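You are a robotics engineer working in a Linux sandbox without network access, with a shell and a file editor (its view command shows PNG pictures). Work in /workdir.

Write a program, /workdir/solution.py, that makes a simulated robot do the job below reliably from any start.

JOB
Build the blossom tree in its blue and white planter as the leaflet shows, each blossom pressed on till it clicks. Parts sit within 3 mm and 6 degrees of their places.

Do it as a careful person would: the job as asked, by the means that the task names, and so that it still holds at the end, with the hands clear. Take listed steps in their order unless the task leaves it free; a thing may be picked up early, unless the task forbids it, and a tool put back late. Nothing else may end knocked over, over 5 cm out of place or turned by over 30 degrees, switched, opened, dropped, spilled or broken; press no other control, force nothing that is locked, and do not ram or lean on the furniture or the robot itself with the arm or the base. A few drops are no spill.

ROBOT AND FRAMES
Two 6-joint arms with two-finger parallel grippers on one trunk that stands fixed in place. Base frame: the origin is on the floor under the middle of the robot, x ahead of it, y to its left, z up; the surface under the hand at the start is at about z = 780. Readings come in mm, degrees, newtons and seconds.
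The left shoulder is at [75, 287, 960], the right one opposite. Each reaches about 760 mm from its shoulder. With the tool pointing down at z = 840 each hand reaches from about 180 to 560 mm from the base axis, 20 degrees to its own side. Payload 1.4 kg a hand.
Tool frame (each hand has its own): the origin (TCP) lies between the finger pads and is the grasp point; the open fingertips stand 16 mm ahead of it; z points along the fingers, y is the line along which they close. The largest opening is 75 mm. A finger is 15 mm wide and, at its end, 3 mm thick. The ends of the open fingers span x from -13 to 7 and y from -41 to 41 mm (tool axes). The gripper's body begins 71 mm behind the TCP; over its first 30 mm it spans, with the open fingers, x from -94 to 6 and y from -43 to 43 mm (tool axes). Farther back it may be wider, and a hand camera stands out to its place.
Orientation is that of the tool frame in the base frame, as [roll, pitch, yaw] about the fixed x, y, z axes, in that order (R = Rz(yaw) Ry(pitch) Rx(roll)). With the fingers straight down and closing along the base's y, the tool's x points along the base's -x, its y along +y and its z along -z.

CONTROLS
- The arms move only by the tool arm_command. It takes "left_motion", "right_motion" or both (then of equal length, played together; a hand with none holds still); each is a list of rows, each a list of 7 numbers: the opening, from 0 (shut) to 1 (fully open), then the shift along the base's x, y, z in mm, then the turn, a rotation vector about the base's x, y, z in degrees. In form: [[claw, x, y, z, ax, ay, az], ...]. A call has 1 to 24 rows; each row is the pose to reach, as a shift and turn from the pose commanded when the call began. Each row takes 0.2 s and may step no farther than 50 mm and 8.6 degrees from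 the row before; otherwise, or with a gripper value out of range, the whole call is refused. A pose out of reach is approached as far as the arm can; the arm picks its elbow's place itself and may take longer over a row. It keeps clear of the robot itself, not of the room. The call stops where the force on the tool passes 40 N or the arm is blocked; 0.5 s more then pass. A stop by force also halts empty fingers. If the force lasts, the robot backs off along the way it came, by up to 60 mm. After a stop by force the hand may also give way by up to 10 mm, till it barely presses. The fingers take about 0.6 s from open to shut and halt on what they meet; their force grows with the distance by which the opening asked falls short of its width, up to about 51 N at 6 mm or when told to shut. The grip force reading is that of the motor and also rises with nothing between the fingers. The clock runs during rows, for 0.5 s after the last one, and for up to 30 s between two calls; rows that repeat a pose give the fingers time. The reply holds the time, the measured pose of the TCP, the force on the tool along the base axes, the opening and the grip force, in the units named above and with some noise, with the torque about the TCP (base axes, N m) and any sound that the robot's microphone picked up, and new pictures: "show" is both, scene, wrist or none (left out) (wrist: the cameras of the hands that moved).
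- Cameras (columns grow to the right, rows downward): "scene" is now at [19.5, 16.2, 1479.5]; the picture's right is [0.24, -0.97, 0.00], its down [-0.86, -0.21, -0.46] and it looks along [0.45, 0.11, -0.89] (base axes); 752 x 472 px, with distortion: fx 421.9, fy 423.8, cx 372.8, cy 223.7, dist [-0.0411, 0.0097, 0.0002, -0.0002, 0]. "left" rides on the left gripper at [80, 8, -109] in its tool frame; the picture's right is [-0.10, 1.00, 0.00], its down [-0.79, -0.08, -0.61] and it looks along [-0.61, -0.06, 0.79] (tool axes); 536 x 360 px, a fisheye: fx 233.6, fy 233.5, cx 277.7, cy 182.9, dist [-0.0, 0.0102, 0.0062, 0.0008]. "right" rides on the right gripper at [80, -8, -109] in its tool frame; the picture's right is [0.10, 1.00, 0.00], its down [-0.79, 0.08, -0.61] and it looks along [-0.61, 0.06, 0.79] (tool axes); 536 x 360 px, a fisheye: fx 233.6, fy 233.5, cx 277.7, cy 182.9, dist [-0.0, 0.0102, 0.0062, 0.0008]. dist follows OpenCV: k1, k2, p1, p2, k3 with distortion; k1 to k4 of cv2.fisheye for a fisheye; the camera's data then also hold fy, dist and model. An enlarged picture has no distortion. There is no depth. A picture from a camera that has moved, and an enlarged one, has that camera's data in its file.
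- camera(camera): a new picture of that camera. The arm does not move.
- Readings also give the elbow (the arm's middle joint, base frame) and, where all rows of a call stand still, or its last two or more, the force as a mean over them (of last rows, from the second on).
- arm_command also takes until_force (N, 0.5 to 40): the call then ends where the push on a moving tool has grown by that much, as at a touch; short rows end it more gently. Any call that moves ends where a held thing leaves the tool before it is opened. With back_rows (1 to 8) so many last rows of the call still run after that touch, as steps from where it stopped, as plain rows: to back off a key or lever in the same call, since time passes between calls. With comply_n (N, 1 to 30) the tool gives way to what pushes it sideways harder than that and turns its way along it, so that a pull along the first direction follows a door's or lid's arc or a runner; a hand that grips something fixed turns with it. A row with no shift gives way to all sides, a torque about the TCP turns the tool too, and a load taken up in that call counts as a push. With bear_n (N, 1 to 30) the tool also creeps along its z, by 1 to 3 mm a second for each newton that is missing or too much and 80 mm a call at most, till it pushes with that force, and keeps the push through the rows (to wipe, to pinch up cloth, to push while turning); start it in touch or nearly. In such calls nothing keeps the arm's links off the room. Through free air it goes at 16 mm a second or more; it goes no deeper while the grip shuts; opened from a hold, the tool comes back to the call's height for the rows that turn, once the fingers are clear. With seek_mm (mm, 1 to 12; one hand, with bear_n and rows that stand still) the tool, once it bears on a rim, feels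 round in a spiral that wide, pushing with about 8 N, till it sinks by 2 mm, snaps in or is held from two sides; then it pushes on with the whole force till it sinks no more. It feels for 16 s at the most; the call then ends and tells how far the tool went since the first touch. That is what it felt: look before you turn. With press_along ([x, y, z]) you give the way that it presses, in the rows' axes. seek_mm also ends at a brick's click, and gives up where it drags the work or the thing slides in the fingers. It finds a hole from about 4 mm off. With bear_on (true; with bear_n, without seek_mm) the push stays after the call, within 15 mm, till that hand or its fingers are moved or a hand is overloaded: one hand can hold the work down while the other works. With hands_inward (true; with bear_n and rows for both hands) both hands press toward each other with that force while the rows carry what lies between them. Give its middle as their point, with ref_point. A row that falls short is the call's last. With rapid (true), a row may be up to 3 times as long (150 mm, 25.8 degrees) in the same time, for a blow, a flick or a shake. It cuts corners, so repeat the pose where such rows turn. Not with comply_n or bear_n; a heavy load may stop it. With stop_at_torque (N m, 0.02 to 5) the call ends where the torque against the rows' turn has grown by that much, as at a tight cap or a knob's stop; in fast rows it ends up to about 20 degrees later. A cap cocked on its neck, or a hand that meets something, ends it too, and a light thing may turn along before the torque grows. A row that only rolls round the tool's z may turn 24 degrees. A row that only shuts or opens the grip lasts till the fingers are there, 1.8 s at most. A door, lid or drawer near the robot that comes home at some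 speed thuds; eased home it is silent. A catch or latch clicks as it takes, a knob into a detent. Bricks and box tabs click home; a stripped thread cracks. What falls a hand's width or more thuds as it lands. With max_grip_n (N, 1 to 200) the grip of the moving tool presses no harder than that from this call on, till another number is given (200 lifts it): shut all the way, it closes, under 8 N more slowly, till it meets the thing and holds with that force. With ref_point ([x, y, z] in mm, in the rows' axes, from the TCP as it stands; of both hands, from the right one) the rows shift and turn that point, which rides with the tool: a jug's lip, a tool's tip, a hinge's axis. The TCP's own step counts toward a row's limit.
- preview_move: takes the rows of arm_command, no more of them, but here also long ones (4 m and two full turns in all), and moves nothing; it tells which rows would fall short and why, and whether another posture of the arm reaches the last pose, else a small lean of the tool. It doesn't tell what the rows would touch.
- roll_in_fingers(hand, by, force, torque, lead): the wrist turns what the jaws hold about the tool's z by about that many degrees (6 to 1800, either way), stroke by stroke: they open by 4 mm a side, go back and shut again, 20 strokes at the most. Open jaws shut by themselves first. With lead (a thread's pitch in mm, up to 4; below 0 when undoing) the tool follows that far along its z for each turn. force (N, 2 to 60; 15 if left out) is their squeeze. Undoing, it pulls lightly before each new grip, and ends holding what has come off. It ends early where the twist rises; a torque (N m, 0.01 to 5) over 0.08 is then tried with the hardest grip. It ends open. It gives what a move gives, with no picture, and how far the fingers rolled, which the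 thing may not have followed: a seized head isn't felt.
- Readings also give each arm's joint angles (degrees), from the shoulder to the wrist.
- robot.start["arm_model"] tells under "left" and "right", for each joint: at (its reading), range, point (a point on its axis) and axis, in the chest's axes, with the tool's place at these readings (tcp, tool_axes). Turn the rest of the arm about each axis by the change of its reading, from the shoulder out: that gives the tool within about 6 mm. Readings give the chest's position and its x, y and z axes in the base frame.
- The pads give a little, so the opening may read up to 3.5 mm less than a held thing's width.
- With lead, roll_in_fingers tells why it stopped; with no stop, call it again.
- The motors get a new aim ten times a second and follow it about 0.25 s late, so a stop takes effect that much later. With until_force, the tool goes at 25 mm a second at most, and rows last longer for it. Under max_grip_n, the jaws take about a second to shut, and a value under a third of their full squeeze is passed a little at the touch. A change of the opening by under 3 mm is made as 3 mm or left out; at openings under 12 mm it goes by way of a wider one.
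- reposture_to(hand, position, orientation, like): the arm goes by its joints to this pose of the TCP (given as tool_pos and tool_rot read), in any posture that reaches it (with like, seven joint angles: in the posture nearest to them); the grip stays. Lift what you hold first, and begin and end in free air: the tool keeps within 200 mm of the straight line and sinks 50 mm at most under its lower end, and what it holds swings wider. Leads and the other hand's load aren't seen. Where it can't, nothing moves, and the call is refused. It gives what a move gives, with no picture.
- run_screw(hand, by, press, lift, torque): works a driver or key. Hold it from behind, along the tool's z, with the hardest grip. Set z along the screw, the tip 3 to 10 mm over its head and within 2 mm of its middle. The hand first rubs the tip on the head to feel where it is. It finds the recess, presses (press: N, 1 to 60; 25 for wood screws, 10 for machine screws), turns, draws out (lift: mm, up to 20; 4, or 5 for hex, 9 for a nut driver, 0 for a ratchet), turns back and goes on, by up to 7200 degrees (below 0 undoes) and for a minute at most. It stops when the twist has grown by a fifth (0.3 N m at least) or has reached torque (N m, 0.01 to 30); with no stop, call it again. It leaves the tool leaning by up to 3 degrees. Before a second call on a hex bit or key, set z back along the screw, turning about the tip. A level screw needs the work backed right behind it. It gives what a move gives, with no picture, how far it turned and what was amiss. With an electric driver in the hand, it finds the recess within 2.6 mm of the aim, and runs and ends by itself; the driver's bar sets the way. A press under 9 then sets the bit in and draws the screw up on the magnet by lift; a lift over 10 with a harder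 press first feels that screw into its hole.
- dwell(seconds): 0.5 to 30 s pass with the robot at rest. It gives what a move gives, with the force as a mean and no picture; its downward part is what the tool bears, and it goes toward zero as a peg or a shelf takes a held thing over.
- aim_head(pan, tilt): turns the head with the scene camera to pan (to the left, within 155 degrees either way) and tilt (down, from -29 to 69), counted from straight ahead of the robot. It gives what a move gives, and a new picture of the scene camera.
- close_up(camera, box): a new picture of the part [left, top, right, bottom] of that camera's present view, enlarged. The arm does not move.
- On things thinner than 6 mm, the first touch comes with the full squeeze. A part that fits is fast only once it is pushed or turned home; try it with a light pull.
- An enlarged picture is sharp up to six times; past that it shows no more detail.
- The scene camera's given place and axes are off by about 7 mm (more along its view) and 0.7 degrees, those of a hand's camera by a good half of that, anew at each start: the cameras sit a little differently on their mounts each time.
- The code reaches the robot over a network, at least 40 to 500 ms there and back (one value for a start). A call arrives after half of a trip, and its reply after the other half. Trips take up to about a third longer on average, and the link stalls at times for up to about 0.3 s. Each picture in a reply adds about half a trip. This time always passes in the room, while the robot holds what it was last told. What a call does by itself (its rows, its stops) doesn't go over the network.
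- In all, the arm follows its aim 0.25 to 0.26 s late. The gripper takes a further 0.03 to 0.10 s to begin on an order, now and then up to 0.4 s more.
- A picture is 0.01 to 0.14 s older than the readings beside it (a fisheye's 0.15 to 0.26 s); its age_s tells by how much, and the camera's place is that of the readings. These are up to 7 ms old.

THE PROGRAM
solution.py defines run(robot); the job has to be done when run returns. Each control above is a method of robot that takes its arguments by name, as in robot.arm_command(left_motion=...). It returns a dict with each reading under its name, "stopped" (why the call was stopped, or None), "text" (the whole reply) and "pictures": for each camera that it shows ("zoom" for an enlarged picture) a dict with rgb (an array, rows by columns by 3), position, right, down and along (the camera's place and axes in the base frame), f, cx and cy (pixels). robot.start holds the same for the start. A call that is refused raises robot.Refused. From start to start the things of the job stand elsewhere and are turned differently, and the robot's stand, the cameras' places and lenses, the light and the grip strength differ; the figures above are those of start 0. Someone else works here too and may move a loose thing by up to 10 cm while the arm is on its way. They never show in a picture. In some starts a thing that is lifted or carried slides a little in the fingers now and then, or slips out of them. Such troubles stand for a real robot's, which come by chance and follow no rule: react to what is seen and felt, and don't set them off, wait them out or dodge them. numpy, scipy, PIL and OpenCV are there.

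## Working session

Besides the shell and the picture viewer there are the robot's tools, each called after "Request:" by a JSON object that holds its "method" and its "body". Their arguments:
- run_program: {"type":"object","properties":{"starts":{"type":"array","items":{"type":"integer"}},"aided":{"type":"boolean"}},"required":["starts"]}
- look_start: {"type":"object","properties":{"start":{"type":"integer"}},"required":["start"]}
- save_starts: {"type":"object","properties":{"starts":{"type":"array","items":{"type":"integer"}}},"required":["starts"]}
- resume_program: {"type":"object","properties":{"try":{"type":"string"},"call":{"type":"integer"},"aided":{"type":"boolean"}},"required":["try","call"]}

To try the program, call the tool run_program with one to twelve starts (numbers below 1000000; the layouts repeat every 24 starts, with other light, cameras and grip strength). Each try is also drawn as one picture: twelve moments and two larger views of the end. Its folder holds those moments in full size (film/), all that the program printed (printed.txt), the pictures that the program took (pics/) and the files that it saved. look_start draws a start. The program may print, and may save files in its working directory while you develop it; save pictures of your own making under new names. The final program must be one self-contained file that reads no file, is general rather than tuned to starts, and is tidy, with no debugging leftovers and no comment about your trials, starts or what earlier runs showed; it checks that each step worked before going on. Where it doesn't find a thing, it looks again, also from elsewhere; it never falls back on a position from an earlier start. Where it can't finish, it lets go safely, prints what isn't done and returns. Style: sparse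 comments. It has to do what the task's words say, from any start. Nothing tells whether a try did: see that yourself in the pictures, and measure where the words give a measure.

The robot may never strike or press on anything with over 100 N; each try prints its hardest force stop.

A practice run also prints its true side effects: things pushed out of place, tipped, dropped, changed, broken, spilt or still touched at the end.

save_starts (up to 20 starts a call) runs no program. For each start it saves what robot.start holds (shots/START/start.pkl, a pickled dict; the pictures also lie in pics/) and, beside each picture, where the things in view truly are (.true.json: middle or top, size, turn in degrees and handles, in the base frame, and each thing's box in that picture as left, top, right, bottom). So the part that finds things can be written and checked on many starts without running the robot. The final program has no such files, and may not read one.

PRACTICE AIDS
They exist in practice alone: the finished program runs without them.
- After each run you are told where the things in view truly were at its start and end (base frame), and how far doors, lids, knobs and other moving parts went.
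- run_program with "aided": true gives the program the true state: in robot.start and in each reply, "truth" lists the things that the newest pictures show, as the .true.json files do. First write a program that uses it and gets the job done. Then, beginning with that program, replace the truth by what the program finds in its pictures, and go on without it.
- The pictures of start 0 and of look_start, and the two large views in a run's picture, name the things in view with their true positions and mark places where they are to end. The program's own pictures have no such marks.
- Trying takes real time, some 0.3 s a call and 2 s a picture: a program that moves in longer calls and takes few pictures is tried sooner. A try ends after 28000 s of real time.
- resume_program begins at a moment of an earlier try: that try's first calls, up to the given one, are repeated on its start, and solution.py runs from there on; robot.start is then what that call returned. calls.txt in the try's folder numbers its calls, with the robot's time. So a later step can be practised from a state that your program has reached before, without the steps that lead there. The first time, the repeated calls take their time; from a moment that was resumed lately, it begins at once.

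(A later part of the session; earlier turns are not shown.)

```bash
cd /workdir/dev; cat src/c_vision.py src/e_belief.py
```

```text
# ---------------------------------------------------------------- pictures

class Body:
    """Something posed relative to a parent. With a slot in the belief, that pose is uncertain."""

    def __init__(self, local=np.eye(4), parent=None, shape=None, name=''):
        self.local, self.parent, self.shape, self.name = local, parent, shape, name
        self.slot = self.rest = None

    @property
    def pose(self):
        return self.local if self.parent is None else self.parent.pose @ self.local

    @property
    def middle(self):
        return apply(self.pose, self.shape.middle)

    @property
    def root(self):
        """The lowest part of the stack that this one is built on."""
        return self if self.parent is None or self.parent.shape is None else self.parent.root

    def rides_on(self, other):
        return self is other or (self.parent is not None and self.parent.rides_on(other))

    def twists(self, point):
        """Shift of the point (mm) and turn (radians), in base axes, for each error term."""
        pose = self.pose
        axes = np.radians(pose[:3, :3].T)
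        return np.block([[pose[:3, :3], np.cross(axes, point - pose[:3, 3]).T], [np.zeros((3, 3)), axes.T]])

    def correct(self, error):
        self.local = self.local @ frame(turn(error[3:]), error[:3])


def camera_pose(picture):
    axes = np.array([picture['right'], picture['down'], picture['along']], float).T
    return frame(turn(turn_of(axes)), picture['position'])


class View(Body):
    """A picture that rides on a camera; its axes are right, down and along."""

    def __init__(self, picture, camera, camera_as_read):
        super().__init__(inv(camera_as_read) @ camera_pose(picture), camera)
        self.rgb = np.asarray(picture['rgb'], np.float32)
        self.f = vec(picture['f'], picture.get('fy', picture['f']))
        self.centre = vec(picture['cx'], picture['cy'])
        self.fisheye = picture.get('model') == 'fisheye'
        self.dist = picture.get('dist')
        self.size = vec(self.rgb.shape[1], self.rgb.shape[0])

    def stretch(self, xy):
        k, r2 = self.dist, np.minimum(dot(xy, xy), 3)[..., None]
        if self.fisheye:
            return 1 + r2 * (k[0] + r2 * (k[1] + r2 * (k[2] + r2 * k[3])))
        return 1 if k is None else 1 + r2 * (k[0] + r2 * (k[1] + r2 * k[4]))

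    def pixels(self, local):
        if self.fisheye:
            xy = unit(local[..., :2]) * np.arctan2(norm(local[..., :2]), local[..., 2])[..., None]
        else:
            xy = local[..., :2] / np.maximum(local[..., 2:], 1.0)
        return xy * self.stretch(xy) * self.f + self.centre

    def project(self, points):
        return self.pixels(apply(inv(self.pose), points))

    def slopes(self, points):
        """Change of each point's pixel for a mm along each base axis."""
        points = np.asarray(points)[..., None, :]
        return (self.project(points + 0.1 * np.eye(3)) - self.project(points)) * 10

    def scale(self, point):
        """Pixels per mm at the point."""
        return self.f[0] / norm(point - self.pose[:3, 3])

    def rays(self, uv):
        seen = xy = (np.asarray(uv, float) - self.centre) / self.f
        for _ in range(0 if self.dist is None else 6):
            xy = seen / self.stretch(xy)
        r = norm(xy)[..., None]
        local = np.concatenate([unit(xy) * np.sin(r), np.cos(r)] if self.fisheye else [xy, np.ones_like(r)], -1)
        return unit(local) @ self.pose[:3, :3].T

    def on_level(self, uv, z):
        rays, eye = self.rays(uv), self.pose[:3, 3]
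        return eye + rays * (z - eye[2]) / np.minimum(rays[..., 2:], -1e-3)

    def inside(self, uv, margin=0):
        return ((uv >= margin) & (uv <= self.size - 1 - margin)).all(-1)

    def sample(self, uv):
        uv = uv.astype(np.float32)
        return cv2.remap(self.rgb, uv[..., 0], uv[..., 1], cv2.INTER_LINEAR, borderMode=cv2.BORDER_REPLICATE)


def unhidden(eye, points, scene):
    """Which of the points nothing of the scene hides from the eye."""
    free = np.ones(len(points), bool)
    for other in scene:
        back = inv(other.pose)
        t = other.shape.hits(apply(back, eye), unit(points - eye) @ back[:3, :3].T)
        free &= t.min(1) > norm(points - eye) - 1.5
    return free


def share_seen(eye, points, scene):
    return unhidden(eye, points, scene).sum() / max(len(points), 1)


def likeness(rgb, colour):
    """How much each pixel looks like the colour, from 0 to 1."""
    r, g, b = (rgb[..., i] + 3 for i in range(3))
    rg, gb = (r - g) / (r + g), (g - b) / (g + b)
    if colour == 'blue':
        return ramp((b - r) / (b + r), 0.08, 0.22) * ramp(-gb, 0.03, 0.10)
    if colour == 'green':
        return ramp(-rg, 0.04, 0.13) * ramp(gb, 0.10, 0.22)
    if colour == 'red':
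        return ramp(rg, 0.28, 0.42)
    if colour == 'yellow':
        return ramp(gb, 0.42, 0.58) * ramp(rg, -0.03, 0.02) * ramp(rg, 0.34, 0.26)
    if colour == 'orange':
        return ramp(rg, 0.22, 0.32) * ramp(gb, 0.2, 0.35)
    if colour == 'gold':
        return ramp(gb, 0.30, 0.48) * ramp(rg, -0.03, 0.03)
    if colour == 'brown':
        return ramp(rg - gb, -0.09, -0.02) * ramp(rg, 0.04, 0.09) * ramp(rg, 0.36, 0.28) * ramp(g, 125, 90)
    if colour == 'black':
        return ramp(g, 125, 85) * ramp(np.abs(rg), 0.17, 0.11) * ramp(np.abs(gb), 0.24, 0.16)
    if colour == 'white':
        return ramp(b, 50, 150) * ramp(np.abs(rg), 0.13, 0.08) * ramp(np.abs(gb), 0.18, 0.11)
    return ramp(np.abs(rg), 0.11, 0.06) * ramp(np.abs(gb), 0.19, 0.12)


def outline(view, thing, scene, spacing=6):
    """The thing's visible colour borders: points in its frame, pixels, outward normals and colours."""
    shape = thing.shape
    local = apply(inv(view.pose) @ thing.pose, shape.points)
    flat = view.pixels(local)
    found = [np.zeros((0, 4))]
    for i, colour in enumerate(shape.colours):
        span = slice(shape.first[i], shape.first[i + 1])
        if colour == 'plain' or local[span, 2].min() < 15:
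            continue
        a = cv2.convexHull((local[span, :2] / local[span, 2:]).astype(np.float32), returnPoints=False)[:, 0] + span.start
        b = np.roll(a, -1)
        ends = np.r_[0, np.cumsum(norm(flat[b] - flat[a]))]
        at = np.arange(spacing / 2, ends[-1], max(spacing, ends[-1] / 150))
        side = np.searchsorted(ends, at) - 1
        found.append(np.c_[a[side], b[side], (at - ends[side]) / np.diff(ends)[side], np.full(len(at), i)])
    found = np.vstack(found)
    a, b, piece = found[:, [0, 1, 3]].T.astype(int)
    part = found[:, 2:3]
    point = local[a] * (1 - part) + local[b] * part
    uv = view.pixels(point)
    normal = unit(view.pixels(point + 0.1 * unit(local[b] - local[a])) - uv) @ np.array([[0, -1], [1, 0]])
    colours = shape.colours[piece]
    keep = np.nonzero(view.inside(uv, 4))[0]
    rays, eye = view.rays(uv + 1.5 * normal), view.pose[:3, 3]
    for other in [thing] + [o for o in scene if o is not thing]:
        back = inv(other.pose)
        t = other.shape.hits(apply(back, eye), rays[keep] @ back[:3, :3].T)
        alike = (colours[keep][:, None] == other.shape.colours) | (other is thing and 'black' in colours)
        keep = keep[~((t < norm(point[keep])[:, None] - 1.5) | (alike & np.isfinite(t))).any(1)]
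    own = shape.points[a] * (1 - part) + shape.points[b] * part
    return own[keep], uv[keep], normal[keep], colours[keep]


class Edges:
    """Candidate picture edges across the outline of one thing in one view, within reach (mm) of it."""

    def __init__(self, view, thing, scene, reach):
        self.view, self.thing = view, thing
        self.scale = view.scale(thing.middle)
        self.points, self.uv, self.normal, colours = outline(view, thing, scene, np.clip(2 * self.scale, 3, 6))
        self.count = len(self.uv)
        if not self.count:
            return
        reach = int(np.clip(reach * self.scale, 3, 30))
        t = np.arange(-reach - 4, reach + 5)
        line = self.uv[:, None] + t[:, None] * self.normal[:, None]
        side = self.normal[:, None, ::-1] * [1.5, -1.5]
        rgb = (view.sample(line - side) + view.sample(line) + view.sample(line + side)) / 3
        like = np.zeros(rgb.shape[:2], np.float32)
        for colour in set(colours):
            like[colours == colour] = likeness(rgb[colours == colour], colour)
        step = norm(rgb[:, 2:] - rgb[:, :-2])
        before, here, after = step[:, 2:-4], step[:, 3:-3], step[:, 4:-2]
        inner = (like[:, :-8] + like[:, 1:-7] + like[:, 2:-6]) / 3
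        outer = (like[:, 6:-2] + like[:, 7:-1] + like[:, 8:]) / 3
        peak = (here >= before) & (here > after)
        self.score = peak * ramp(here, 4, 30) ** 0.5 * np.clip(inner - outer + 0.25 * inner * ramp(here, 25, 70), 0, 1)
        self.offset = t[4:-4] + np.clip((after - before) / np.maximum(2 * (2 * here - before - after), 1e-6), -0.5, 0.5)

    def match(self, width):
        """Pixels from each outline point to its best edge within about width (mm), and that edge's weight."""
        now = dot(self.view.project(apply(self.thing.pose, self.points)) - self.uv, self.normal)
        miss = self.offset - now[:, None]
        weight = self.score / (1 + (miss / max(1.0, width * self.scale)) ** 2) ** 2
        best = weight.argmax(1)[:, None]
        return np.take_along_axis(miss, best, 1)[:, 0], np.take_along_axis(weight, best, 1)[:, 0]

    def support(self):
        """The share of the outline that the picture bears out."""
        return float(np.mean(self.match(0.7)[1] > 0.15))

    def evidence(self, width):
        """Information matrix and vector for the thing's twist about its middle, capped by the model's accuracy."""
        miss, weight = self.match(width)
        points = apply(self.thing.pose, self.points)
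        slope = rotate(self.view.slopes(points), self.normal)
        rows = np.c_[slope, np.cross(points - self.thing.middle, slope)]
        weighted = rows.T * weight / max(0.6, width * self.scale / 2) ** 2
        floor = np.diag(np.repeat([1, 1 / self.thing.shape.radius], 3) * self.thing.shape.accuracy) ** 2
        cap = np.linalg.inv(np.eye(6) + weighted @ rows @ floor)
        return cap @ weighted @ rows, cap @ weighted @ miss


def find_shift(view, things, scene, reach, maps=None):
    """The picture shift, up to reach pixels, that best lays the things' outlines on their colours, and its score."""
    step = max(1, int(round(min(reach / 24, 1.2 * view.scale(things[0].middle)))))
    n = int(reach / step) + 1
    maps = {} if maps is None else maps
    total, count = np.zeros((2 * n + 1, 2 * n + 1), np.float32), 0
    for thing in things:
        _, uv, normal, colours = outline(view, thing, scene, max(3, 3 * step))
        for colour in set(colours):
            if (colour, step, n) not in maps:
                small = cv2.resize(view.rgb, None, fx=1 / step, fy=1 / step, interpolation=cv2.INTER_AREA)
                like = cv2.GaussianBlur(likeness(small, colour), (0, 0), 1.0)
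                maps[colour, step, n] = cv2.copyMakeBorder(like, *[n + 4] * 4, cv2.BORDER_REPLICATE)
            for sign in (1, -1):
                at = (uv[colours == colour] + 0.5) / step - 0.5 - sign * 1.5 * normal[colours == colour]
                for u, v in np.round(at).astype(int) + 4:
                    total += sign * maps[colour, step, n][v:v + 2 * n + 1, u:u + 2 * n + 1]
        count += len(uv)
    v, u = np.mgrid[-n:n + 1, -n:n + 1]
    total = total / max(count, 10) * (1 - 0.15 * (u ** 2 + v ** 2) / n ** 2)
    best = np.unravel_index(total.argmax(), total.shape)
    return vec(u[best], v[best]) * step, float(total[best])


# ---------------------------------------------------------------- the belief

class Tool(Body):
    """A hand's true tool frame: the read posture plus each joint's fixed offset and its changing slack."""

    SLACK = 0.35

    def __init__(self, arm):
        super().__init__()
        self.arm, self.read, self.errors = arm, arm.at, np.zeros(12)

    @property
    def offset(self):
        return self.errors[:6] + self.errors[6:]

    def twists(self, point):
        return np.tile(self.arm.twists(self.read + self.offset, point), 2)

    def correct(self, error):
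        self.errors = self.errors + error
        self.local = self.arm.tool(self.read + self.offset)


class Belief:
    """A Kalman filter over the poses of bodies. Spreads are in mm and degrees."""

    def __init__(self):
        self.bodies, self.cov = [], np.zeros((0, 0))

    def add(self, body, spread):
        """Takes the body in, or forgets what was known of it."""
        if body.slot is None:
            body.slot = slice(len(self.cov), len(self.cov) + len(spread))
            self.cov = np.pad(self.cov, (0, len(spread)))
            self.bodies.append(body)
        self.cov[body.slot], self.cov[:, body.slot], body.rest = 0, 0, None
        self.loosen(body, spread)
        return body

    def loosen(self, body, spread):
        """Allows for a chance move of the body; one that rests in a seat stays within the seat's play."""
        noise = np.diag(np.asarray(spread, float))
        if body.rest is not None:
            play = np.repeat(PLAY[body.shape], (2, 1, 2, 1))
            noise = np.diag(np.minimum(spread, play))
            keep = np.sqrt(1 - np.square(noise.diagonal() / play))
            self.fade(body, keep)
            body.correct((1 - keep) * gap(inv(body.local) @ body.rest, np.eye(4)))
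        elif not isinstance(body, Tool):
            noise = np.kron(np.eye(2), body.pose[:3, :3].T) @ noise
        self.cov[body.slot, body.slot] += noise @ noise.T

    def fade(self, body, keep):
        self.cov[body.slot] *= keep[:, None]
        self.cov[:, body.slot] *= keep

    def drive(self, tool, posture):
        """Moves a tool to a new reading; a joint's slack is forgotten as that joint travels."""
        travel = np.abs(posture - tool.read)
        keep = np.r_[np.ones(6), np.exp(-travel / 25 - 0.12 * ramp(travel, 0.05, 1.0))]
        self.fade(tool, keep)
        self.loosen(tool, tool.SLACK * np.sqrt(1 - keep ** 2))
        tool.read = posture
        tool.correct(tool.errors * (keep - 1))

    def sensitivity(self, body, point):
        out = np.zeros((6, len(self.cov)))
        while body is not None:
            if body.slot is not None:
                out[:, body.slot] = body.twists(point)
            body = body.parent
        return out

    def between(self, body, other, point):
        return self.sensitivity(body, point) - self.sensitivity(other, point)

    def doubt(self, body, other, point):
        """Covariance of the point on the body as seen from the other body."""
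        rows = self.between(body, other, point)[:3]
        return rows @ self.cov @ rows.T

    def attach(self, body, parent):
        """Lets the body ride on another parent from now on."""
        pose, change = body.pose, np.eye(len(self.cov))
        change[body.slot] = np.linalg.solve(body.twists(pose[:3, 3]), self.between(body, parent, pose[:3, 3]))
        self.cov = change @ self.cov @ change.T
        body.parent, body.local, body.rest = parent, pose if parent is None else inv(parent.pose) @ pose, None

    def correct(self, error):
        for body in self.bodies:
            body.correct(error[body.slot])

    def observe(self, rows, miss, spread):
        gain = self.cov @ rows.T @ np.linalg.inv(rows @ self.cov @ rows.T + np.diag(np.square(spread)))
        self.cov = self.cov - gain @ rows @ self.cov
        self.correct(gain @ miss)

    def assume(self, body, other, pose, spread):
        """Takes as known that the body has about this pose in the other's frame, within spreads along its axes."""
        base = np.eye(4) if other is None else other.pose
        local = np.kron(np.diag([1, np.degrees(1)]), base[:3, :3].T)
        rows = local @ self.between(body, other, body.pose[:3, 3])
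        self.observe(rows, gap(pose, inv(base) @ body.pose), spread)

    def save(self):
        return self.cov.copy(), [dict(vars(body)) for body in self.bodies]

    def restore(self, saved):
        self.cov = saved[0].copy()
        for body, state in zip(self.bodies, saved[1]):
            vars(body).update(state)

    def align(self, view, group, scene):
        """Brings a doubtful group of things near its place in the picture."""
        point = np.mean([thing.middle for thing in group], 0)
        rows = view.slopes(point).T @ self.between(group[0], view, point)[:3]
        doubt, scale = np.sqrt(np.linalg.eigvalsh(rows @ self.cov @ rows.T)[-1]), view.scale(point)
        if doubt > 1.2 * scale:
            miss, score = find_shift(view, group, scene, min(3.5 * doubt, 45 * scale))
            if score > 0.2:
                self.observe(rows, miss, [max(1.5 * scale, 1.5)] * 2)

    def refine(self, pairs, scene):
        total, cov = np.zeros(len(self.cov)), self.cov
        for reach, width in ((6, 3), (3.5, 1.5), (2, 0.7), (1.5, 0.4)):
            edges = [e for e in (Edges(view, thing, scene, reach) for view, thing in pairs) if e.count >= 8]
            for _ in range(3):
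                matrix, vector = np.zeros_like(cov), np.zeros_like(total)
                for e in edges:
                    rows = self.between(e.thing, e.view, e.thing.middle)
                    a, b = e.evidence(width)
                    matrix += rows.T @ a @ rows
                    vector += rows.T @ b
                cov = np.linalg.solve(np.eye(len(cov)) + self.cov @ matrix, self.cov)
                step = cov @ (vector + matrix @ total) - total
                self.correct(step)
                total += step
        self.cov = (cov + cov.T) / 2
        return {(e.view, e.thing): e.support() for e in edges}

    def fit(self, views, things, scene):
        """Fits the belief to the pictures. Gives each visible thing's best support; poor fits change nothing."""
        pairs = [(view, thing) for view in views for thing in things if len(outline(view, thing, scene)[0]) >= 6]
        saved, result = self.save(), {thing: 0.0 for _, thing in pairs}
        while pairs:
            for view, root in dict.fromkeys((view, thing.root) for view, thing in pairs):
                self.align(view, [t for v, t in pairs if v is view and t.root is root], scene)
            support = self.refine(pairs, scene)
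            pairs = [pair for pair in support if support[pair] >= POOR]
            if len(pairs) == len(support):
                for view, thing in pairs:
                    result[thing] = max(result[thing], support[view, thing])
                break
            self.restore(saved)
        return result
```

```bash
cd /workdir/dev; cat src/z_dev.py; cat q22.py; cat q23.py; cat q21.py; cat ff.sh; cat ed.py; cat dv2.py
```

```text
# ---- development only
import pickle, os, time
from PIL import Image
np.set_printoptions(precision=2, suppress=True, linewidth=200)
DOWN = np.diag([-1., 1, -1])
class Dev:
    n = 0; log = []; pics = {}; robot = None; looks = 0; truth = {}; t = 0; out = None
def say(*a):
    if Dev.out is None: Dev.out = open('dev.txt', 'w')
    print(f'[{Dev.n}]', *a, file=Dev.out, flush=True)
import io, glob, json
G = globals()
def freeze(obj, path, robot=None):
    named = {id(v): k for k, v in G.items() if isinstance(v, (Shape, type)) and not k.startswith('_') and getattr(v, '__module__', __name__) == __name__}
    named.update({id(f): i for i, f in enumerate(FINGERS)})
    class P(pickle.Pickler):
        def persistent_id(self, o):
            if id(o) in named: return ('g', named[id(o)])
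            if o is Dev.robot and o is not None: return ('robot',)
            if isinstance(o, np.ndarray) and o.ndim == 3 and o.dtype == np.float32 and o.size > 1e5: return ('pic', Dev.pics.get(float(o[::37, ::41].sum(dtype=np.float64))), o.shape)
    with open(path, 'wb') as f: P(f).dump(obj)
def thaw(path, robot=None):
    files = sorted(glob.glob(os.path.dirname(path) + '/pics/*.png'))
    seen = {}
    class U(pickle.Unpickler):
        def persistent_load(self, k):
            if k[0] == 'g': return FINGERS[k[1]] if isinstance(k[1], int) else G[k[1]]
            if k[0] == 'robot': return robot
            if robot is None and k[1] is not None:
                for f in files[max(0, k[1] - 3):k[1] + 4] + files[::-1]:
                    a = np.array(Image.open(f).convert('RGB')).astype(np.float32)
                    if float(a[::37, ::41].sum(dtype=np.float64)) == keys[k[1]]: return a
            return np.zeros(k[2], np.float32)
    keys = {v: k for k, v in pickle.load(open(os.path.dirname(path) + '/pics.pkl', 'rb')).items()}
    return U(open(path, 'rb')).load()
def note_pictures(r):
    for p in (r.get('pictures') or {}).values():
        Dev.pics.setdefault(float(np.asarray(p['rgb'], np.float32)[::37, ::41].sum(dtype=np.float64)), len(Dev.pics))
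        pickle.dump(Dev.pics, open('pics.pkl', 'wb'))
_init = Rig.__init__
def init(self, robot):
    Dev.robot = robot; note_pictures(robot.start); Dev.truth = robot.start.get('truth'); _init(self, robot)
Rig.__init__ = init
def draw(view, things, scene, gamma=.8):
    im = np.ascontiguousarray((255 * (view.rgb / 255) ** gamma).astype(np.uint8))
    for t in things:
        e = Edges(view, t, scene, 1.5)
        if not e.count: continue
        m, w = e.match(.7)
        for p, ww in zip(e.uv, w):
            cv2.circle(im, tuple((p * 16).round().astype(int)), 14, (0, 255, 255) if ww > .15 else (255, 0, 255), -1, cv2.LINE_AA, 4)
    return im
_call, _fit, _follow = Rig.call, Belief.fit, Rig.follow
def call(self, name, **kw):
    r = _call(self, name, **kw); Dev.n += 1; note_pictures(r)
    if r.get('truth'):
        Dev.truth = r['truth']
    Dev.log.append(dict(n=Dev.n, call=name, kw=kw, **{k: v for k, v in r.items() if k != 'pictures'}))
    for l in r['text'].split('\n'):
        if any(w in l.lower() for w in ('heard', 'out of reach')): say('HEARD', l)
    if r['stopped']: say('STOP', r['stopped'])
    return r
def fit(self, views, things, scene):
    before = {t: t.local for t in things}; t0 = time.process_time()
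    freeze((self, views, things, scene), f'F{Dev.looks+1:03d}.pk')
    r = _fit(self, views, things, scene); Dev.looks += 1
    say(f'look{Dev.looks} {time.process_time()-t0:.1f}s', ' '.join(f'{t.name}:{s:.2f}' + ('' if t.slot is None else '(%.1f,%.1f)' % tuple(norm(gap(t.local, before[t]).reshape(2, 3)))) for t, s in r.items()))
    for i, v in enumerate(views):
        im = draw(v, things, scene); cv2.putText(im, f'{Dev.looks} c{Dev.n}', (3, 16), 0, .6, (255, 0, 255), 2)
        Image.fromarray(im).save(f'L{Dev.looks:03d}_{i}.jpg', quality=88)
    return r
def follow(self, hand, path):
    q0 = hand.q; _follow(self, hand, path)
    Dev.log[-1]['move'] = (hand.side, q0, path[-1], hand.q, hand.aim, hand.sense, hand.learnt.copy(), hand.held and hand.held.name)
Rig.call, Belief.fit, Rig.follow = call, fit, follow
def dump(): pickle.dump(Dev.log, open('log.pkl', 'wb'))
NAMES = {'planter': PLANTER, 'moss plate': PLATE, 'tree trunk': TRUNK, 'lucky envelope': ENVELOPE, 'long branch': LONG, 'short branch': SHORT, 'blossom': BLOSSOM, 'branch rack': RACK, 'blossom tree leaflet': STAND}
def compare(rig, only=None):
    T = Dev.truth['things'] if isinstance(Dev.truth, dict) else Dev.truth or []
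    o = []
    for b in only or rig.things:
        c = [t for t in T if NAMES.get(t['name']) is b.shape]
        if not c: continue
        t = min(c, key=lambda t: norm(b.middle - t['centre'])); dy = wrap(yaw_of(b.pose) - t['yaw'])
        if b.shape is BLOSSOM: dy = (dy + 36) % 72 - 36
        o.append('%s(%.0f,%.0f,%.0f|%.0f,%.0f/%d)' % (b.name[:5], *(b.middle - t['centre']), dy, tilt_of(b.pose), t['tilt']))
    return ' '.join(o)
def from_truth(rig):
    out = {}
    for t in Dev.truth['things'] if isinstance(Dev.truth, dict) else Dev.truth:
        s = NAMES.get(t['name'])
        if s is None: continue
        T = frame(about(UP, t['yaw']), t['centre']) @ frame(p=-s.middle)
        b = Body(T, None, s, t['name']); rig.things.append(b); out.setdefault(t['name'], []).append(b)
        if s in (RACK, STAND): continue
        flat = s in (PLANTER, PLATE, BLOSSOM)
        if flat: b.local[2, 3] = 788 if 785 < T[2, 3] < 792 else 780
        rig.belief.add(b, [8, 8, .3, .3, .3, 3] if flat else [8, 8, 1, 2, 2, 3])
    return out
def mark(job, *more):
    freeze((job, more), f'C{Dev.n:03d}.pk'); say('CHECKPOINT', Dev.n)
_run = run
def main(robot): _run(robot)
def run(robot):
    try: main(robot)
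    finally: dump()
from feas import *
def built(s,upto=99):
    job=world(s)
    for k,step in enumerate(job.steps[:upto]):
        part=step.parts[0] if len(step.parts)==1 else job.blossoms[k-5]
        part.parent,part.local=step.base,step.goals[0].local
        if part not in job.rig.things: job.rig.things.append(part)
    return job
if __name__=='__main__':
  for s in map(int,sys.argv[1:]):
    o=[]
    for upto in (3,99):
        job=built(s,upto); env=job.racked[1]; P=job.planner; seat=job.steps[2].goals[0]
        grips=[g for x in (-9,0,9) for z in (42,50) for g in grips_across((x,0,z),UP,5,[90,270],np.arange(-90,91,5),0,10,24)]
        grips=[Grip(g.pose@frame(about(X,l)),5,abs(l)/20,24) for g in grips for l in (0,-15,15)]
        for P.leeway in (0,60):
            opts=[(c,h,g) for h in job.rig.hands for c,g in zip(P.awkwardness(h,grips,[seat],0)[0],grips)]
            t=time.time(); p=P.cheapest(opts,seat,0,P.obstacles(env))
            if p: break
        o.append('NONE' if not p else '%s lee%d dir%s'%(describe(p),P.leeway,(seat.pose@p.grip.pose)[:3,2].round(1))+' %.0fs'%(time.time()-t))
    print(o,flush=True)
from dv2 import *
def tipped(local): return [local@frame(about(X,l),(0,0,7))@shift(0,0,-6.6) for l in (-9,9)]
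for d in sorted(glob.glob('/workdir/runs/03[5-8]_*')):
    if not os.path.exists(d+'/log.pkl') or ('is built' not in open(d+'/printed.txt').read() and 'start58' not in d): continue
    f=sorted(glob.glob(d+'/F*.pk'))[-1] if 'start58' not in d else d+'/F082.pk'
    bel,views,things,scene=thaw(f); bel.fit(views,things,scene)
    env=[t for t in things if t.shape is ENVELOPE][0]
    rest=frame(about(UP,180*(abs(yaw_of(env.local))>90)),SLOT+(SOIL+MOSS-16)*UP); saved=bel.save(); o=[]
    top=apply(env.parent.pose@rest,np.c_[np.linspace(-14,14,15),np.zeros(15),np.full(15,56)])
    seen=share_seen(views[0].pose[:3,3],top,[t for t in scene if t is not env])
    for l in [rest]+tipped(rest):
        env.local=l; bel.add(env,[.7,.7,.5,1.5,1.5,1.5]); s=bel.fit(views,things,scene).get(env,0)
        o.append('%5.1f %.2f %.2f'%(gap(env.local,rest)[3],s,find_shift(views[0],[env],scene,1)[1])); bel.restore(saved)
    print(d[14:],'%.2f'%seen,' | '.join(o),flush=True)
from dv2 import *
# final true offsets of the parts from their places in the planter's frame
for d in sorted(glob.glob('/workdir/runs/0'+sys.argv[1]+'_*')):
    if not os.path.exists(d+'/log.pkl') or 'is built' not in open(d+'/printed.txt').read(): continue
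    L=pickle.load(open(d+'/log.pkl','rb')); last={}
    for e in L[-12:]:
        T=e.get('truth') or []; T=T['things'] if isinstance(T,dict) else T
        if any(t['name']=='planter' for t in T): last={t['name']:t for t in T}; B=[t for t in T if t['name']=='blossom']
    if not last: continue
    p=last['planter']; P=frame(about(UP,p['yaw']),(*p['centre'][:2],780))
    K=P@shift(*HOLE[:2],SOIL+MOSS+1.3)
    want={'moss plate':(P@shift(0,0,SOIL+.4),PLATE),'tree trunk':(K,TRUNK),'lucky envelope':(P@shift(*SLOT[:2],SOIL+MOSS-16),ENVELOPE),'long branch':(K@shift(*SOCKETS[0]+UP),LONG),'short branch':(K@shift(*SOCKETS[1]+UP),SHORT)}
    o=[]
    for n,(T,s) in want.items():
        if n not in last: o.append(n[:5]+' ?'); continue
        t=last[n]; off=P[:3,:3].T@(np.array(t['centre'])-apply(T,s.middle)); dy=(t['yaw']-p['yaw']+90)%180-90
        o.append('%s(%4.1f %4.1f %4.1f|%2d,%d)'%(n.split()[-1][:3] if 'branch' not in n else n[:3],*off,dy,t['tilt']))
    print(d[14:],' '.join(o),max(t['tilt'] for t in B))
cd /workdir/dev; (python3 feas.py 0 2 4 6 8 10 12 14 16 18 20 22 > /tmp/f1.txt 2>&1 & python3 feas.py 1 3 5 7 9 11 13 15 17 19 21 23 > /tmp/f2.txt 2>&1; wait); cat /tmp/f1.txt /tmp/f2.txt | sort -n
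def sub(f,a,b):
    f='/workdir/dev/src/'+f if '/' not in f else f
    s=open(f).read(); assert s.count(a)==1,(f,s.count(a),a); open(f,'w').write(s.replace(a,b))
def between(f,a,b,new):
    f='/workdir/dev/src/'+f if '/' not in f else f
    s=open(f).read(); i=s.index(a); j=s.index(b,i+1) if b else len(s); open(f,'w').write(s[:i]+new+s[j:])
import glob,json,pickle,os,sys,time
from PIL import Image
HERE='/workdir/dev/'
for _f in sorted(glob.glob(HERE+'src/[a-z]_*.py')):
    if not os.path.basename(_f)[0] in os.environ.get('SKIP',''): exec(compile(open(_f).read(),_f,'exec'))
np.set_printoptions(precision=2,suppress=True,linewidth=170)
def shot(s): return pickle.load(open(f'/workdir/shots/{s}/start.pkl','rb'))

def rundir(n):
    r=str(n).split(':'); return sorted(glob.glob(f'/workdir/runs/{int(r[0]):03d}_'+('start'+r[1] if r[1:] else '*')))[0]
def look_of(run,n): return thaw(f'{rundir(run)}/F{n:03d}.pk')
def log_of(run): return pickle.load(open(rundir(run)+'/log.pkl','rb'))
def sheet(ims,cols,scale=1):
    if scale!=1: ims=[cv2.resize(i,None,fx=scale,fy=scale,interpolation=cv2.INTER_AREA) for i in ims]
    h=max(i.shape[0] for i in ims);w=max(i.shape[1] for i in ims)
    ims=[np.pad(i,((0,h-i.shape[0]),(0,w-i.shape[1]),(0,0))) for i in ims]
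    while len(ims)%cols: ims.append(ims[0]*0)
    Image.fromarray(np.vstack([np.hstack(ims[i:i+cols]) for i in range(0,len(ims),cols)])).save(HERE+'m.png')
Belief.fit=_fit
Dev.out=sys.stdout
def true_of(s):
    th={}
    for c in ['scene','left','right']:
        for t in json.load(open(f'/workdir/shots/{s}/pics/000_{c}.true.json'))['things']: th[t['name'],tuple(t['centre'])]=t
    return list(th.values())
def wire(im,v,b,col=(255,0,255)):
    for a,c in zip(b.shape.first,b.shape.first[1:]):
        P=apply(b.pose,b.shape.points[a:c]); 
        for i,j in {tuple(sorted((s[k],s[k-1]))) for s in ConvexHull(P).simplices for k in range(3)}:
            cv2.polylines(im,[v.project(np.linspace(P[i],P[j],12)).astype(np.int32)],False,col,1)
    return im
def pic_of(f):
    c=json.load(open(f[:-4]+'.json')); c['rgb']=np.array(Image.open(f).convert('RGB')); return c
Planner.edge=250.0
Arm.wrist=property(lambda s:s.points[5]+s.axes[5]*dot(s.points[4]-s.points[5],s.axes[5]),lambda s,v:None)
```

```bash
cd /workdir/dev; cp -r src old/src_ctx13; grep -v "look[0-9]" /workdir/runs/038_start54/dev.txt | cut -c1-150 | sed -n 18,90p
```

```text
[29] lifted 24.0 0.9 30.4 burden 0.2
[34] head insight 0.24
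[36] spotter [ 46.93 -16.36 162.95 -32.44  96.33 -42.17] 0.87
[42] hover [-1.52  0.79] [-0.8   0.83] 4.3
[43] hover [0.89 0.47] [0.89 0.47] 5.0
[44] hover [-0.62 -0.02] [-0.62 -0.02] 5.0
[45] PECK [-1.06 -0.36 -3.21] [-0.7  1.2 -1. ]
[48] seen [-0.34 -0.72 -3.1 ] [ 0.41  0.44 -0.2 ]
[52] sunk [-0.36 -0.51  0.27  0.39 -0.31  0.91] [ 0.8  0.2 -0.6]
[57] left [-0.04 -0.8   0.59 -0.03  0.02  0.22]
[57] CHECKPOINT 57
[57] CHECKPOINT 57
[57] ASIDE [429.7  135.76 785.07] ('left', np.float64(2.4))
[66] grasp err [ 0.2  -0.55 -1.04]
[67] width 31.1 31
[70] lifted 25.7 -0.1 31.1 burden 0.6
[79] left [-0.26 -0.23 -0.94  0.04 -0.02 -0.  ]
[79] CHECKPOINT 79
[79] PLAN trunk left 0.5 10.0 [ 19.85  -2.69 124.65] [ 0.28  0.32 -0.9 ] goal
[87] grasp err [ 0.61 -0.95  0.32]
[88] width 9.7 10.0
[91] lifted 11 3.0 9.7 burden 0.4
[92] lifted 46.0 3.3 10.1 burden 0.7
[95] TROUBLE the trunk is not where it was expected
[98] CHECKPOINT 98
[102] PLAN trunk left 0.9 9.4 [ 23.85   2.3  129.22] [ 0.18  0.33 -0.93] goal
[105] TROUBLE the trunk is not where it was expected
[108] CHECKPOINT 108
[122] FOUND trunk trunk(8,0,2|-5,80/71)
[122] PLAN trunk right 2.2 10.0 [ 26.24  -5.48 119.16] [-0.56  0.81 -0.17] goal
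[130] grasp err [ 0.07 -0.59  0.02]
[131] width 9.4 10.0
[134] lifted 46.0 4.6 9.2 burden 0.5
[139] head insight 0.16
[141] spotter [ 8.78 51.77 51.78 79.01 38.7  -7.81] 0.92
[147] hover [ 1.08 -3.04] [ 0.58 -3.15] 1.4
[148] hover [ 0.35 -1.47] [ 0.35 -1.47] 2.1
[151] hover [0.27 0.02] [0.02 0.06] 2.1
[152] PECK [ 1.55 -1.28 -7.56] [-0.9  0.1 -1.4]
[155] seen [ 1.29 -1.34 -7.22] [-1.12  1.01  0.2 ]
[159] sunk [ 0.57  0.59 -0.31  0.22  0.34 -0.23] [-0.7 -0.3 -0.7]
[163] left [-0.49  0.52 -0.48  0.11  0.09 -0.1 ]
[163] CHECKPOINT 163
[163] CHECKPOINT 163
[163] PLAN envelope left 3.0 28 [ 0.   -8.52 52.52] [ 0.    0.82 -0.57] goal
[168] TROUBLE the envelope is not where it was expected
[170] CHECKPOINT 170
[173] REVIEW rack ['envelope'] 
   moss plate [ 0.45 -0.81  0.33 -0.05  0.14  0.01] 
   trunk [-0.49  0.52 -0.48  0.11  0.09 -0.1 ]
[176] FOUND envelope envel(33,30,-56|-99,86/90)
[176] TROUBLE there is no way to grip the envelope
[176] CHECKPOINT 176
[178] FOUND envelope envel(33,25,-56|-100,85/90)
[178] TROUBLE there is no way to grip the envelope
[178] CHECKPOINT 178
[180] FOUND envelope envel(33,24,-55|-100,84/90)
[180] TROUBLE there is no way to grip the envelope
[180] CHECKPOINT 180
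[182] FOUND envelope envel(37,24,-59|81,93/90)
[182] TROUBLE there is no way to grip the envelope
[182] CHECKPOINT 182
[185] FOUND envelope envel(37,24,-59|82,92/90)
[185] TROUBLE there is no way to grip the envelope
[185] CHECKPOINT 185
[188] FOUND envelope envel(38,25,-60|80,96/90)
[188] TROUBLE there is no way to grip the envelope
[188] CHECKPOINT 188
[191] FOUND envelope envel(37,29,-57|83,89/90)
[191] TROUBLE there is no way to grip the envelope
[191] CHECKPOINT 191
[194] FOUND envelope envel(35,27,-56|84,87/90)
[194] TROUBLE there is no way to grip the envelope
```

```bash
cd /workdir/dev; grep -v "look[0-9]" /workdir/runs/038_start58/dev.txt | cut -c1-150 | awk '/PLAN envelope/{f=1} f' | head -60; cat feas.py | head -40
```

```text
[166] PLAN envelope left 1.7 28 [ 0.   -2.78 57.79] [ 0.    0.09 -1.  ] goal
[174] grasp err [ 0.26 -0.62 -0.17]
[175] width 27.6 28
[178] lifted 11 1.8 27.6 burden 0.7
[179] lifted 34.0 1.0 27.6 burden 0.3
[185] head insight 0.03
[187] spotter [ 15.44   7.74 129.11  -0.97  33.77 -83.65] 0.7
[193] hover [-0.44 -0.91] [-0.94 -0.76] 3.9
[196] hover [0.43 0.1 ] [0.17 0.27] 4.5
[197] PECK [-0.45 -0.75 -3.64] [-3.   1.8 -0.3]
[199] seen [ 0.13 -0.87 -3.22] [0.27 1.15 0.22]
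[203] sunk [-0.89  0.23  3.   -0.24 -0.44  0.14] [ 2.2 -0.9  1.2]
[208] left [ 0.41 -0.27  2.79 -8.99  0.02 -3.02]
[208] CHECKPOINT 208
[213] REVIEW planter [] 
   moss plate [-0.86  1.82  1.66 -0.13  0.11 -0.28] 
   trunk [ 0.21  0.69  0.89 -0.11  0.13 -0.3 ]
[213] PLAN envelope left 7.1 5 [-17.34   0.    54.1 ] [ 0.82 -0.   -0.57] goal
[221] grasp err [ 0.14  0.91 -0.73]
[222] width 0.7 5
[222] TROUBLE the left hand missed the envelope
[226] CHECKPOINT 226
[230] REVIEW planter [] 
   moss plate [-0.71  1.81  1.62 -0.36  0.28 -0.51] 
   trunk [ 0.2   0.6   0.86 -0.07  0.09 -0.46]
[232] REVIEW planter [] 
   moss plate [-0.69  1.86  1.76 -0.38  0.35 -0.5 ] 
   trunk [ 0.21  0.63  0.93 -0.11  0.08 -0.49]
[232] TROUBLE there is no way to grip the envelope
[232] CHECKPOINT 232
[234] REVIEW planter [] 
   moss plate [-0.67  1.92  1.87 -0.39  0.4  -0.5 ] 
   trunk [ 0.21  0.66  0.98 -0.15  0.08 -0.51]
[236] REVIEW planter [] 
   moss plate [-0.66  1.96  1.94 -0.4   0.43 -0.49] 
   trunk [ 0.21  0.68  1.02 -0.18  0.07 -0.53]
[236] TROUBLE there is no way to grip the envelope
[236] CHECKPOINT 236
[238] REVIEW planter [] 
   moss plate [-0.65  2.01  2.02 -0.41  0.46 -0.49] 
   trunk [ 0.21  0.7   1.07 -0.2   0.07 -0.53]
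[240] REVIEW planter [] 
   moss plate [-0.64  2.05  2.09 -0.41  0.48 -0.48] 
   trunk [ 0.21  0.72  1.11 -0.22  0.07 -0.54]
[240] TROUBLE there is no way to grip the envelope
[240] CHECKPOINT 240
[242] REVIEW planter [] 
   moss plate [-0.63  2.09  2.16 -0.41  0.49 -0.48] 
   trunk [ 0.21  0.74  1.14 -0.24  0.07 -0.55]
[244] REVIEW planter [] 
   moss plate [-0.63  2.13  2.22 -0.41  0.51 -0.47] 
   trunk [ 0.21  0.76  1.17 -0.26  0.07 -0.55]
[244] TROUBLE there is no way to grip the envelope
[244] CHECKPOINT 244
[246] REVIEW planter [] 
   moss plate [-0.62  2.17  2.27 -0.41  0.53 -0.47] 
   trunk [ 0.21  0.78  1.2  -0.27  0.07 -0.56]
[248] REVIEW planter [] 
   moss plate [-0.61  2.2   2.32 -0.41  0.54 -0.47] 
   trunk [ 0.21  0.79  1.23 -0.29  0.07 -0.56]
from dv2 import *
class FakeRobot:
    def __init__(s,st): s.start=st
def world(s):
    os.chdir('/tmp'); st=shot(s); job=Job(FakeRobot(st)); job.lost=[]; rig=job.rig; T=true_of(s)
    def put(b,t):
        b.local=frame(about(UP,t['yaw']),t['centre'])@frame(p=-b.shape.middle); rig.things.append(b)
        if b.shape is BLOSSOM and t['tilt']>20:
            r=spin({0:76}.get(s,t['yaw']))@ways_to_lie(BLOSSOM)[t['tilt']>100]; b.local=moved(r,vec(*t['centre'][:2],780)-apply(r,BLOSSOM.middle)*(1,1,0))
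    g=lambda n:[t for t in T if t['name']==n]
    K=job.racked[0]; put(job.planter,g('planter')[0]); put(job.steps[0].parts[0],g('moss plate')[0]); put(K,g('tree trunk')[0]); K.local[2,3]=818
    for b,t in zip(job.blossoms,g('blossom')): put(b,t)
    for t in g('blossom tree leaflet')[:1]: put(Body(shape=STAND),t)
    job.rack.local=frame(about(UP,yaw_of(K.pose)),K.pose[:3,3])@shift(20,-55,-RACK_TOP); rig.things+=[job.rack]+job.racked[1:]
    for b in job.racked: b.parent=job.rack; b.local=shift(*ON_RACK[b.shape],RACK_TOP)
    job.lost=[b for b in job.blossoms if b not in rig.things]
    if os.environ.get('JIT'):
        r=np.random.default_rng(int(os.environ['JIT'])*100+s)
        for h in rig.hands: h.tool.errors=np.r_[r.normal(0,1,6)*(.8,.4,.5,1.3,2,2),np.zeros(6)]
        job.planter.local=moved(job.planter.local@spin(r.uniform(-8,8)),vec(r.uniform(-5,25),r.uniform(-15,15),0))
        job.rack.local=moved(job.rack.local@spin(r.uniform(-8,8)),vec(r.uniform(-35,35),r.uniform(-10,40),0))
    for h in rig.hands: pose_hand(h,PARK)
    for t in rig.things:
        if t.shape in (PLANTER,PLATE,BLOSSOM): job.planner.note_table(t)
    print(s,'edge',round(job.planner.edge),end=' ')
    return job
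def pose_hand(h,q):
    h.q=q.copy(); h.belief.drive(h.tool,h.q)
    for body, link in zip(h.limbs, h.arm.links(h.q)[1:]): body.local = link
def describe(p):
    g=p.grip.pose
    return '%s%.1f w%.0f t%.0f'%(p.hand.side[0],p.cost,p.grip.width,180-tilt_of(g))
if __name__=='__main__':
  for s in map(int,sys.argv[1:]) if sys.argv[1:] else range(24):
    job=world(s); o=[];t0=time.time(); M=job.steps[0].parts[0]; job.clearings=[apply(M.pose,(x,0,0))[:2] for x in (0,-50,50)]
    for step in job.steps:
        d=''
        if step is job.steps[1]:
            for b in job.hemmed_in():
                p=job.planner.choose(b,job.table_stops(b,job.clearings[:3])); d+='(NOC)' if p is None else '(C%.1f)'%p.cost
```

```bash
cd /workdir/dev; cat q10.py; python3 q10.py 38:58 195 230; grep -v "look[0-9]" /workdir/runs/038_start58/dev.txt | cut -c1-150 | grep -n "sunk\|left \[\|PLAN\|TROUBLE" | head -20
```

```text
from dv2 import *
L=log_of(sys.argv[1]); a,b=map(int,sys.argv[2:4]); last=None
for e in L:
    T=e.get('truth')
    if not T or not a<=e['n']<=b: continue
    T=T['things'] if isinstance(T,dict) else T
    d={t['name']:t for t in T}
    if 'lucky envelope' in d and 'planter' in d:
        t,p=d['lucky envelope'],d['planter']
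        loc=about(UP,-p['yaw'])@(np.array(t['centre'])-np.array(p['centre'])*(1,1,0))-SLOT
        s=(loc.round(1).tolist(),round(wrap(t['yaw']-p['yaw'])),t['tilt'])
        if s!=last: print(e['n'],s)
        last=s
195 ([0.1, -2.0, 863.0], -180, 1)
197 ([0.2, -0.0, 856.0], -180, 2)
200 ([1.2, -0.1, 846.0], -180, 0)
204 ([1.5, 3.9, 846.0], -180, 9)
221 ([-5.5, 4.4, 848.0], -178, 17)
225 ([-4.5, 4.3, 848.0], -178, 16)
15:[17] PLAN moss plate left 0.1 28 [16.77 12.8  28.95] [-0.17 -0.3  -0.94] goal
26:[49] sunk [-0.9  -1.02  0.43  0.13  0.25  0.31] [ 0.2 -1.4 -1.3]
27:[53] left [-1.16  0.75 -0.08  0.35 -0.34  0.21]
35:[78] left [-1.13  1.52  1.29 -0.04  0.47  1.  ]
43:[100] left [-2.85  0.13 -0.23  0.15  0.5  -0.02]
49:[119] left [ 1.48 -1.09  0.38 -0.14 -0.01 -0.38]
51:[119] PLAN trunk left 1.3 13.2 [ 23.89  -1.22 101.38] [-0.45  0.13 -0.88] goal
66:[162] sunk [-0.18  0.47  0.64  0.21 -0.03 -0.07] [-0.1 -0.6 -0.6]
67:[166] left [ 0.1   0.05  0.24 -0.34 -0.12 -0.2 ]
70:[166] PLAN envelope left 1.7 28 [ 0.   -2.78 57.79] [ 0.    0.09 -1.  ] goal
81:[203] sunk [-0.89  0.23  3.   -0.24 -0.44  0.14] [ 2.2 -0.9  1.2]
82:[208] left [ 0.41 -0.27  2.79 -8.99  0.02 -3.02]
87:[213] PLAN envelope left 7.1 5 [-17.34   0.    54.1 ] [ 0.82 -0.   -0.57] goal
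90:[222] TROUBLE the left hand missed the envelope
98:[232] TROUBLE there is no way to grip the envelope
106:[236] TROUBLE there is no way to grip the envelope
114:[240] TROUBLE there is no way to grip the envelope
122:[244] TROUBLE there is no way to grip the envelope
130:[248] TROUBLE there is no way to grip the envelope
138:[252] TROUBLE there is no way to grip the envelope
```

```bash
cd /workdir/dev; time python3 q23.py
```

```text
035_start28 1.00  -0.7 1.00 0.74 |  -3.7 1.00 0.74 |   7.0 0.58 0.46
035_start30 1.00  -0.2 1.00 0.79 |  -8.1 0.58 0.44 |   7.1 0.62 0.43
035_start31 1.00  -0.6 0.96 0.76 |  -3.9 1.00 0.75 |   7.2 0.62 0.49
035_start33 1.00  -0.5 1.00 0.80 |  -3.5 0.98 0.76 |   7.0 0.58 0.42
035_start35 1.00  -0.6 1.00 0.78 |  -3.8 1.00 0.78 |   7.8 0.65 0.50
035_start36 0.47   0.5 1.00 0.75 |   8.9 0.89 0.67 |  -8.2 0.62 0.48
035_start37 1.00  -0.5 1.00 0.79 |  -3.6 1.00 0.76 |   7.2 0.63 0.47
035_start41 1.00   1.4 1.00 0.77 |  -8.0 0.50 0.38 |   8.7 0.50 0.40
035_start42 1.00  -0.7 0.98 0.76 |  -3.0 0.96 0.75 |   6.1 0.54 0.39
035_start44 1.00   0.9 0.46 0.37 |   9.0 1.00 0.76 |  -7.9 0.42 0.33
035_start47 1.00  -0.6 1.00 0.74 |  -3.8 1.00 0.71 |   7.2 0.62 0.44
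037_start24 1.00  -0.7 1.00 0.76 |  -3.7 0.98 0.73 |   6.8 0.70 0.42
037_start25 1.00  -2.5 0.98 0.72 |  -5.7 1.00 0.71 |   8.6 0.60 0.47
037_start26 1.00  -0.7 0.98 0.78 |  -3.7 1.00 0.73 |   6.8 0.69 0.42
037_start27 1.00  -0.7 1.00 0.75 |  -4.0 1.00 0.71 |   7.0 0.67 0.47
037_start29 0.47   0.4 1.00 0.75 |  -9.0 0.00 0.20 |   6.7 0.59 0.36
037_start32 1.00  -0.9 0.95 0.77 |  -4.0 0.98 0.73 |   6.8 0.56 0.43
037_start34 0.47   0.5 1.00 0.79 |   8.7 0.71 0.58 |  -7.2 0.80 0.59
037_start38 1.00  -0.7 1.00 0.80 |  -3.7 1.00 0.79 |   6.8 0.60 0.45
037_start39 0.40   0.6 0.81 0.72 |   8.6 0.64 0.47 |  -8.1 0.50 0.30
037_start43 1.00  -0.5 0.98 0.78 |  -3.6 1.00 0.74 |   7.0 0.58 0.45
037_start46 1.00  -0.1 0.97 0.82 |   7.2 0.50 0.45 |  -8.6 0.58 0.46
038_start48 1.00   1.2 0.49 0.33 |  -8.4 0.41 0.27 |   9.0 0.97 0.74
038_start49 1.00  -0.9 1.00 0.76 |  -4.1 1.00 0.73 |   8.2 0.62 0.46
038_start50 1.00  -0.9 1.00 0.76 |  -3.9 1.00 0.75 |   6.7 0.57 0.43
038_start51 1.00  -0.4 1.00 0.75 |  -3.7 1.00 0.72 |   7.3 0.65 0.48
038_start52 1.00  -0.6 1.00 0.77 |  -3.6 0.95 0.68 |   7.1 0.56 0.41
038_start53 0.47   0.5 1.00 0.74 |   8.3 0.52 0.31 |  -6.9 0.50 0.36
038_start55 1.00  -1.0 1.00 0.75 |  -4.2 1.00 0.71 |   6.8 0.63 0.47
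038_start56 1.00  -0.9 0.98 0.70 |  -4.0 0.98 0.70 |   6.7 0.61 0.45
038_start57 1.00  -0.8 1.00 0.79 |  -3.8 1.00 0.76 |   6.7 0.72 0.43
038_start58 0.40  -0.4 0.63 0.48 |   8.4 0.47 0.37 |  -8.8 0.83 0.69
038_start59 1.00  -0.8 0.98 0.80 |  -4.0 0.98 0.77 |   7.0 0.62 0.51
real	0m47.286s
user	1m25.438s
sys	0m0.230s
```

```bash
cd /workdir/dev; ls x*.py | tr '\n' ' '; grep -l "thaw" x*.py | tail -3; for f in $(grep -l "thaw" x*.py | xargs ls -t | head -2); do echo "== $f"; cat $f; done; ls /workdir/runs/038_start48/C*.pk | tail -3; ls /workdir/runs/035_start44/C*.pk | tail -3; tail -3 /workdir/runs/038_start48/calls.txt; sed -n 200,216p /workdir/runs/038_start58/calls.txt | cut -c1-120
```

```text
x0.py x1.py x2.py x3.py x4.py x5.py x6.py x7.py x8.py x5.py
== x5.py
def main(robot):
    Dev.robot = robot; Dev.n = 234
    job, (T,) = thaw('/workdir/runs/024_start1/C234.pk', robot); job.T = T; rig = job.rig
    P, M, K, E, LB, SB = [T[n][0] for n in ('planter', 'moss plate', 'tree trunk', 'lucky envelope', 'long branch', 'short branch')]; B = list(T['blossom'])
    for base, at in ((LB, LONG_PINS[1]), (LB, LONG_PINS[0])):
        seat = Seat(base, at, PIN, PIN); tg = seat.pose @ spin(np.arange(0, 360, 12))
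        c, i = min((p.cost, i) for i, b in enumerate(B) if (p := job.planner.choose(b, tg, 8)))
        b = B.pop(i); job.fit_part(b, seat, 5); mark(job, T); job.squeeze(b, seat); mark(job, T)
/workdir/runs/038_start48/C497.pk
/workdir/runs/038_start48/C517.pk
/workdir/runs/038_start48/C550.pk
/workdir/runs/035_start44/C669.pk
/workdir/runs/035_start44/C703.pk
/workdir/runs/035_start44/C743.pk
553 1278.5 s arm_command
554 1278.8 s close_up
555 1280.9 s close_up
200 444.2 s arm_command
201 445.4 s arm_command
202 445.7 s close_up
203 446.1 s close_up
204 449.0 s arm_command
205 451.7 s arm_command
206 452.1 s close_up
207 452.5 s close_up
208 452.9 s close_up
209 459.4 s arm_command
210 466.3 s arm_command
211 471.7 s arm_command
212 472.0 s close_up
213 473.2 s close_up
214 482.3 s arm_command
215 484.3 s arm_command
216 484.8 s close_up
```

```bash
cd /workdir/runs; for d in 03[5-8]_*; do n=$(grep -c -i "thud" $d/dev.txt); t=$(grep TROUBLE $d/dev.txt | sed 's/.*TROUBLE //; s/the //g; s/is not where it was expected/?/' | uniq -c | awk '{$1=$1};1' | head -6 | tr '\n' ';'); echo "$d thud=$n $t" | cut -c1-200; done
```

```text
035_start28 thud=0 1 left hand missed moss plate;
035_start30 thud=0 1 left hand does not get to blossom;
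035_start31 thud=0 
035_start33 thud=0 1 right hand missed moss plate;1 left hand missed moss plate;1 there is no free way for right arm;
035_start35 thud=0 1 blossom ?;1 there is no free way for left arm;
035_start36 thud=0 9 there is no free way for right arm;
035_start37 thud=0 
035_start40 thud=1 1 blossom ?;2 right hand does not get to short branch;1 there is no free way for right arm;1 blossom ?;1 there is no free way for right arm;3 blossom ?;
035_start41 thud=0 1 right hand does not get to short branch;
035_start42 thud=0 1 left arm cannot reach that far;1 long branch ?;
035_start44 thud=0 1 left hand missed moss plate;2 envelope does not go into its place;7 there is no way to grip envelope;1 right hand missed envelope;1 there is no way to grip envelope;1 left arm sto
035_start47 thud=0 1 moss plate ?;1 left arm stopped: stopped in row 13 (left hand): held thing left tool; commanded pose is now measured one;1 left hand does not get to blossom;1 right arm cannot rea
036_start40 thud= 
037_start24 thud=0 
037_start25 thud=0 14 envelope does not go into its place;1 right arm stopped: stopped in row 11 (right hand): force on tool passed its limit at 40 N (readings are from after stop); commanded pose is 
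037_start26 thud=0 
037_start27 thud=0 1 moss plate ?;
037_start29 thud=0 1 blossom ?;
037_start32 thud=0 1 blossom ?;4 left hand does not get to blossom;1 right hand does not get to blossom;3 left hand does not get to blossom;1 right hand does not get to blossom;1 left hand does not ge
037_start34 thud=0 1 blossom ?;1 right arm stopped: stopped in row 11 (right hand): force on tool passed its limit at 40 N (readings are from after stop); commanded pose is now measured one;10 blossom
037_start38 thud=0 
037_start39 thud=0 
037_start43 thud=0 
037_start45 thud=0 1 moss plate does not go into its place;1 short branch ?;15 there is no way to grip short branch;
037_start46 thud=0 1 blossom ?;
038_start48 thud=0 1 left arm stopped: stopped in row 11 (left hand): held thing left tool; commanded pose is now measured one;
038_start49 thud=0 1 planter ?;
038_start50 thud=0 
038_start51 thud=0 
038_start52 thud=0 
038_start53 thud=0 1 moss plate ?;1 short branch binds;
038_start54 thud=0 2 trunk ?;1 envelope ?;15 there is no way to grip envelope;
038_start55 thud=0 1 blossom ?;
038_start56 thud=0 
038_start57 thud=0 
038_start58 thud=0 1 left hand missed envelope;14 there is no way to grip envelope;
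038_start59 thud=0 1 blossom ?;1 left hand does not get to blossom;grep: 036_start40/dev.txt: No such file or directory
grep: 036_start40/dev.txt: No such file or directory
```

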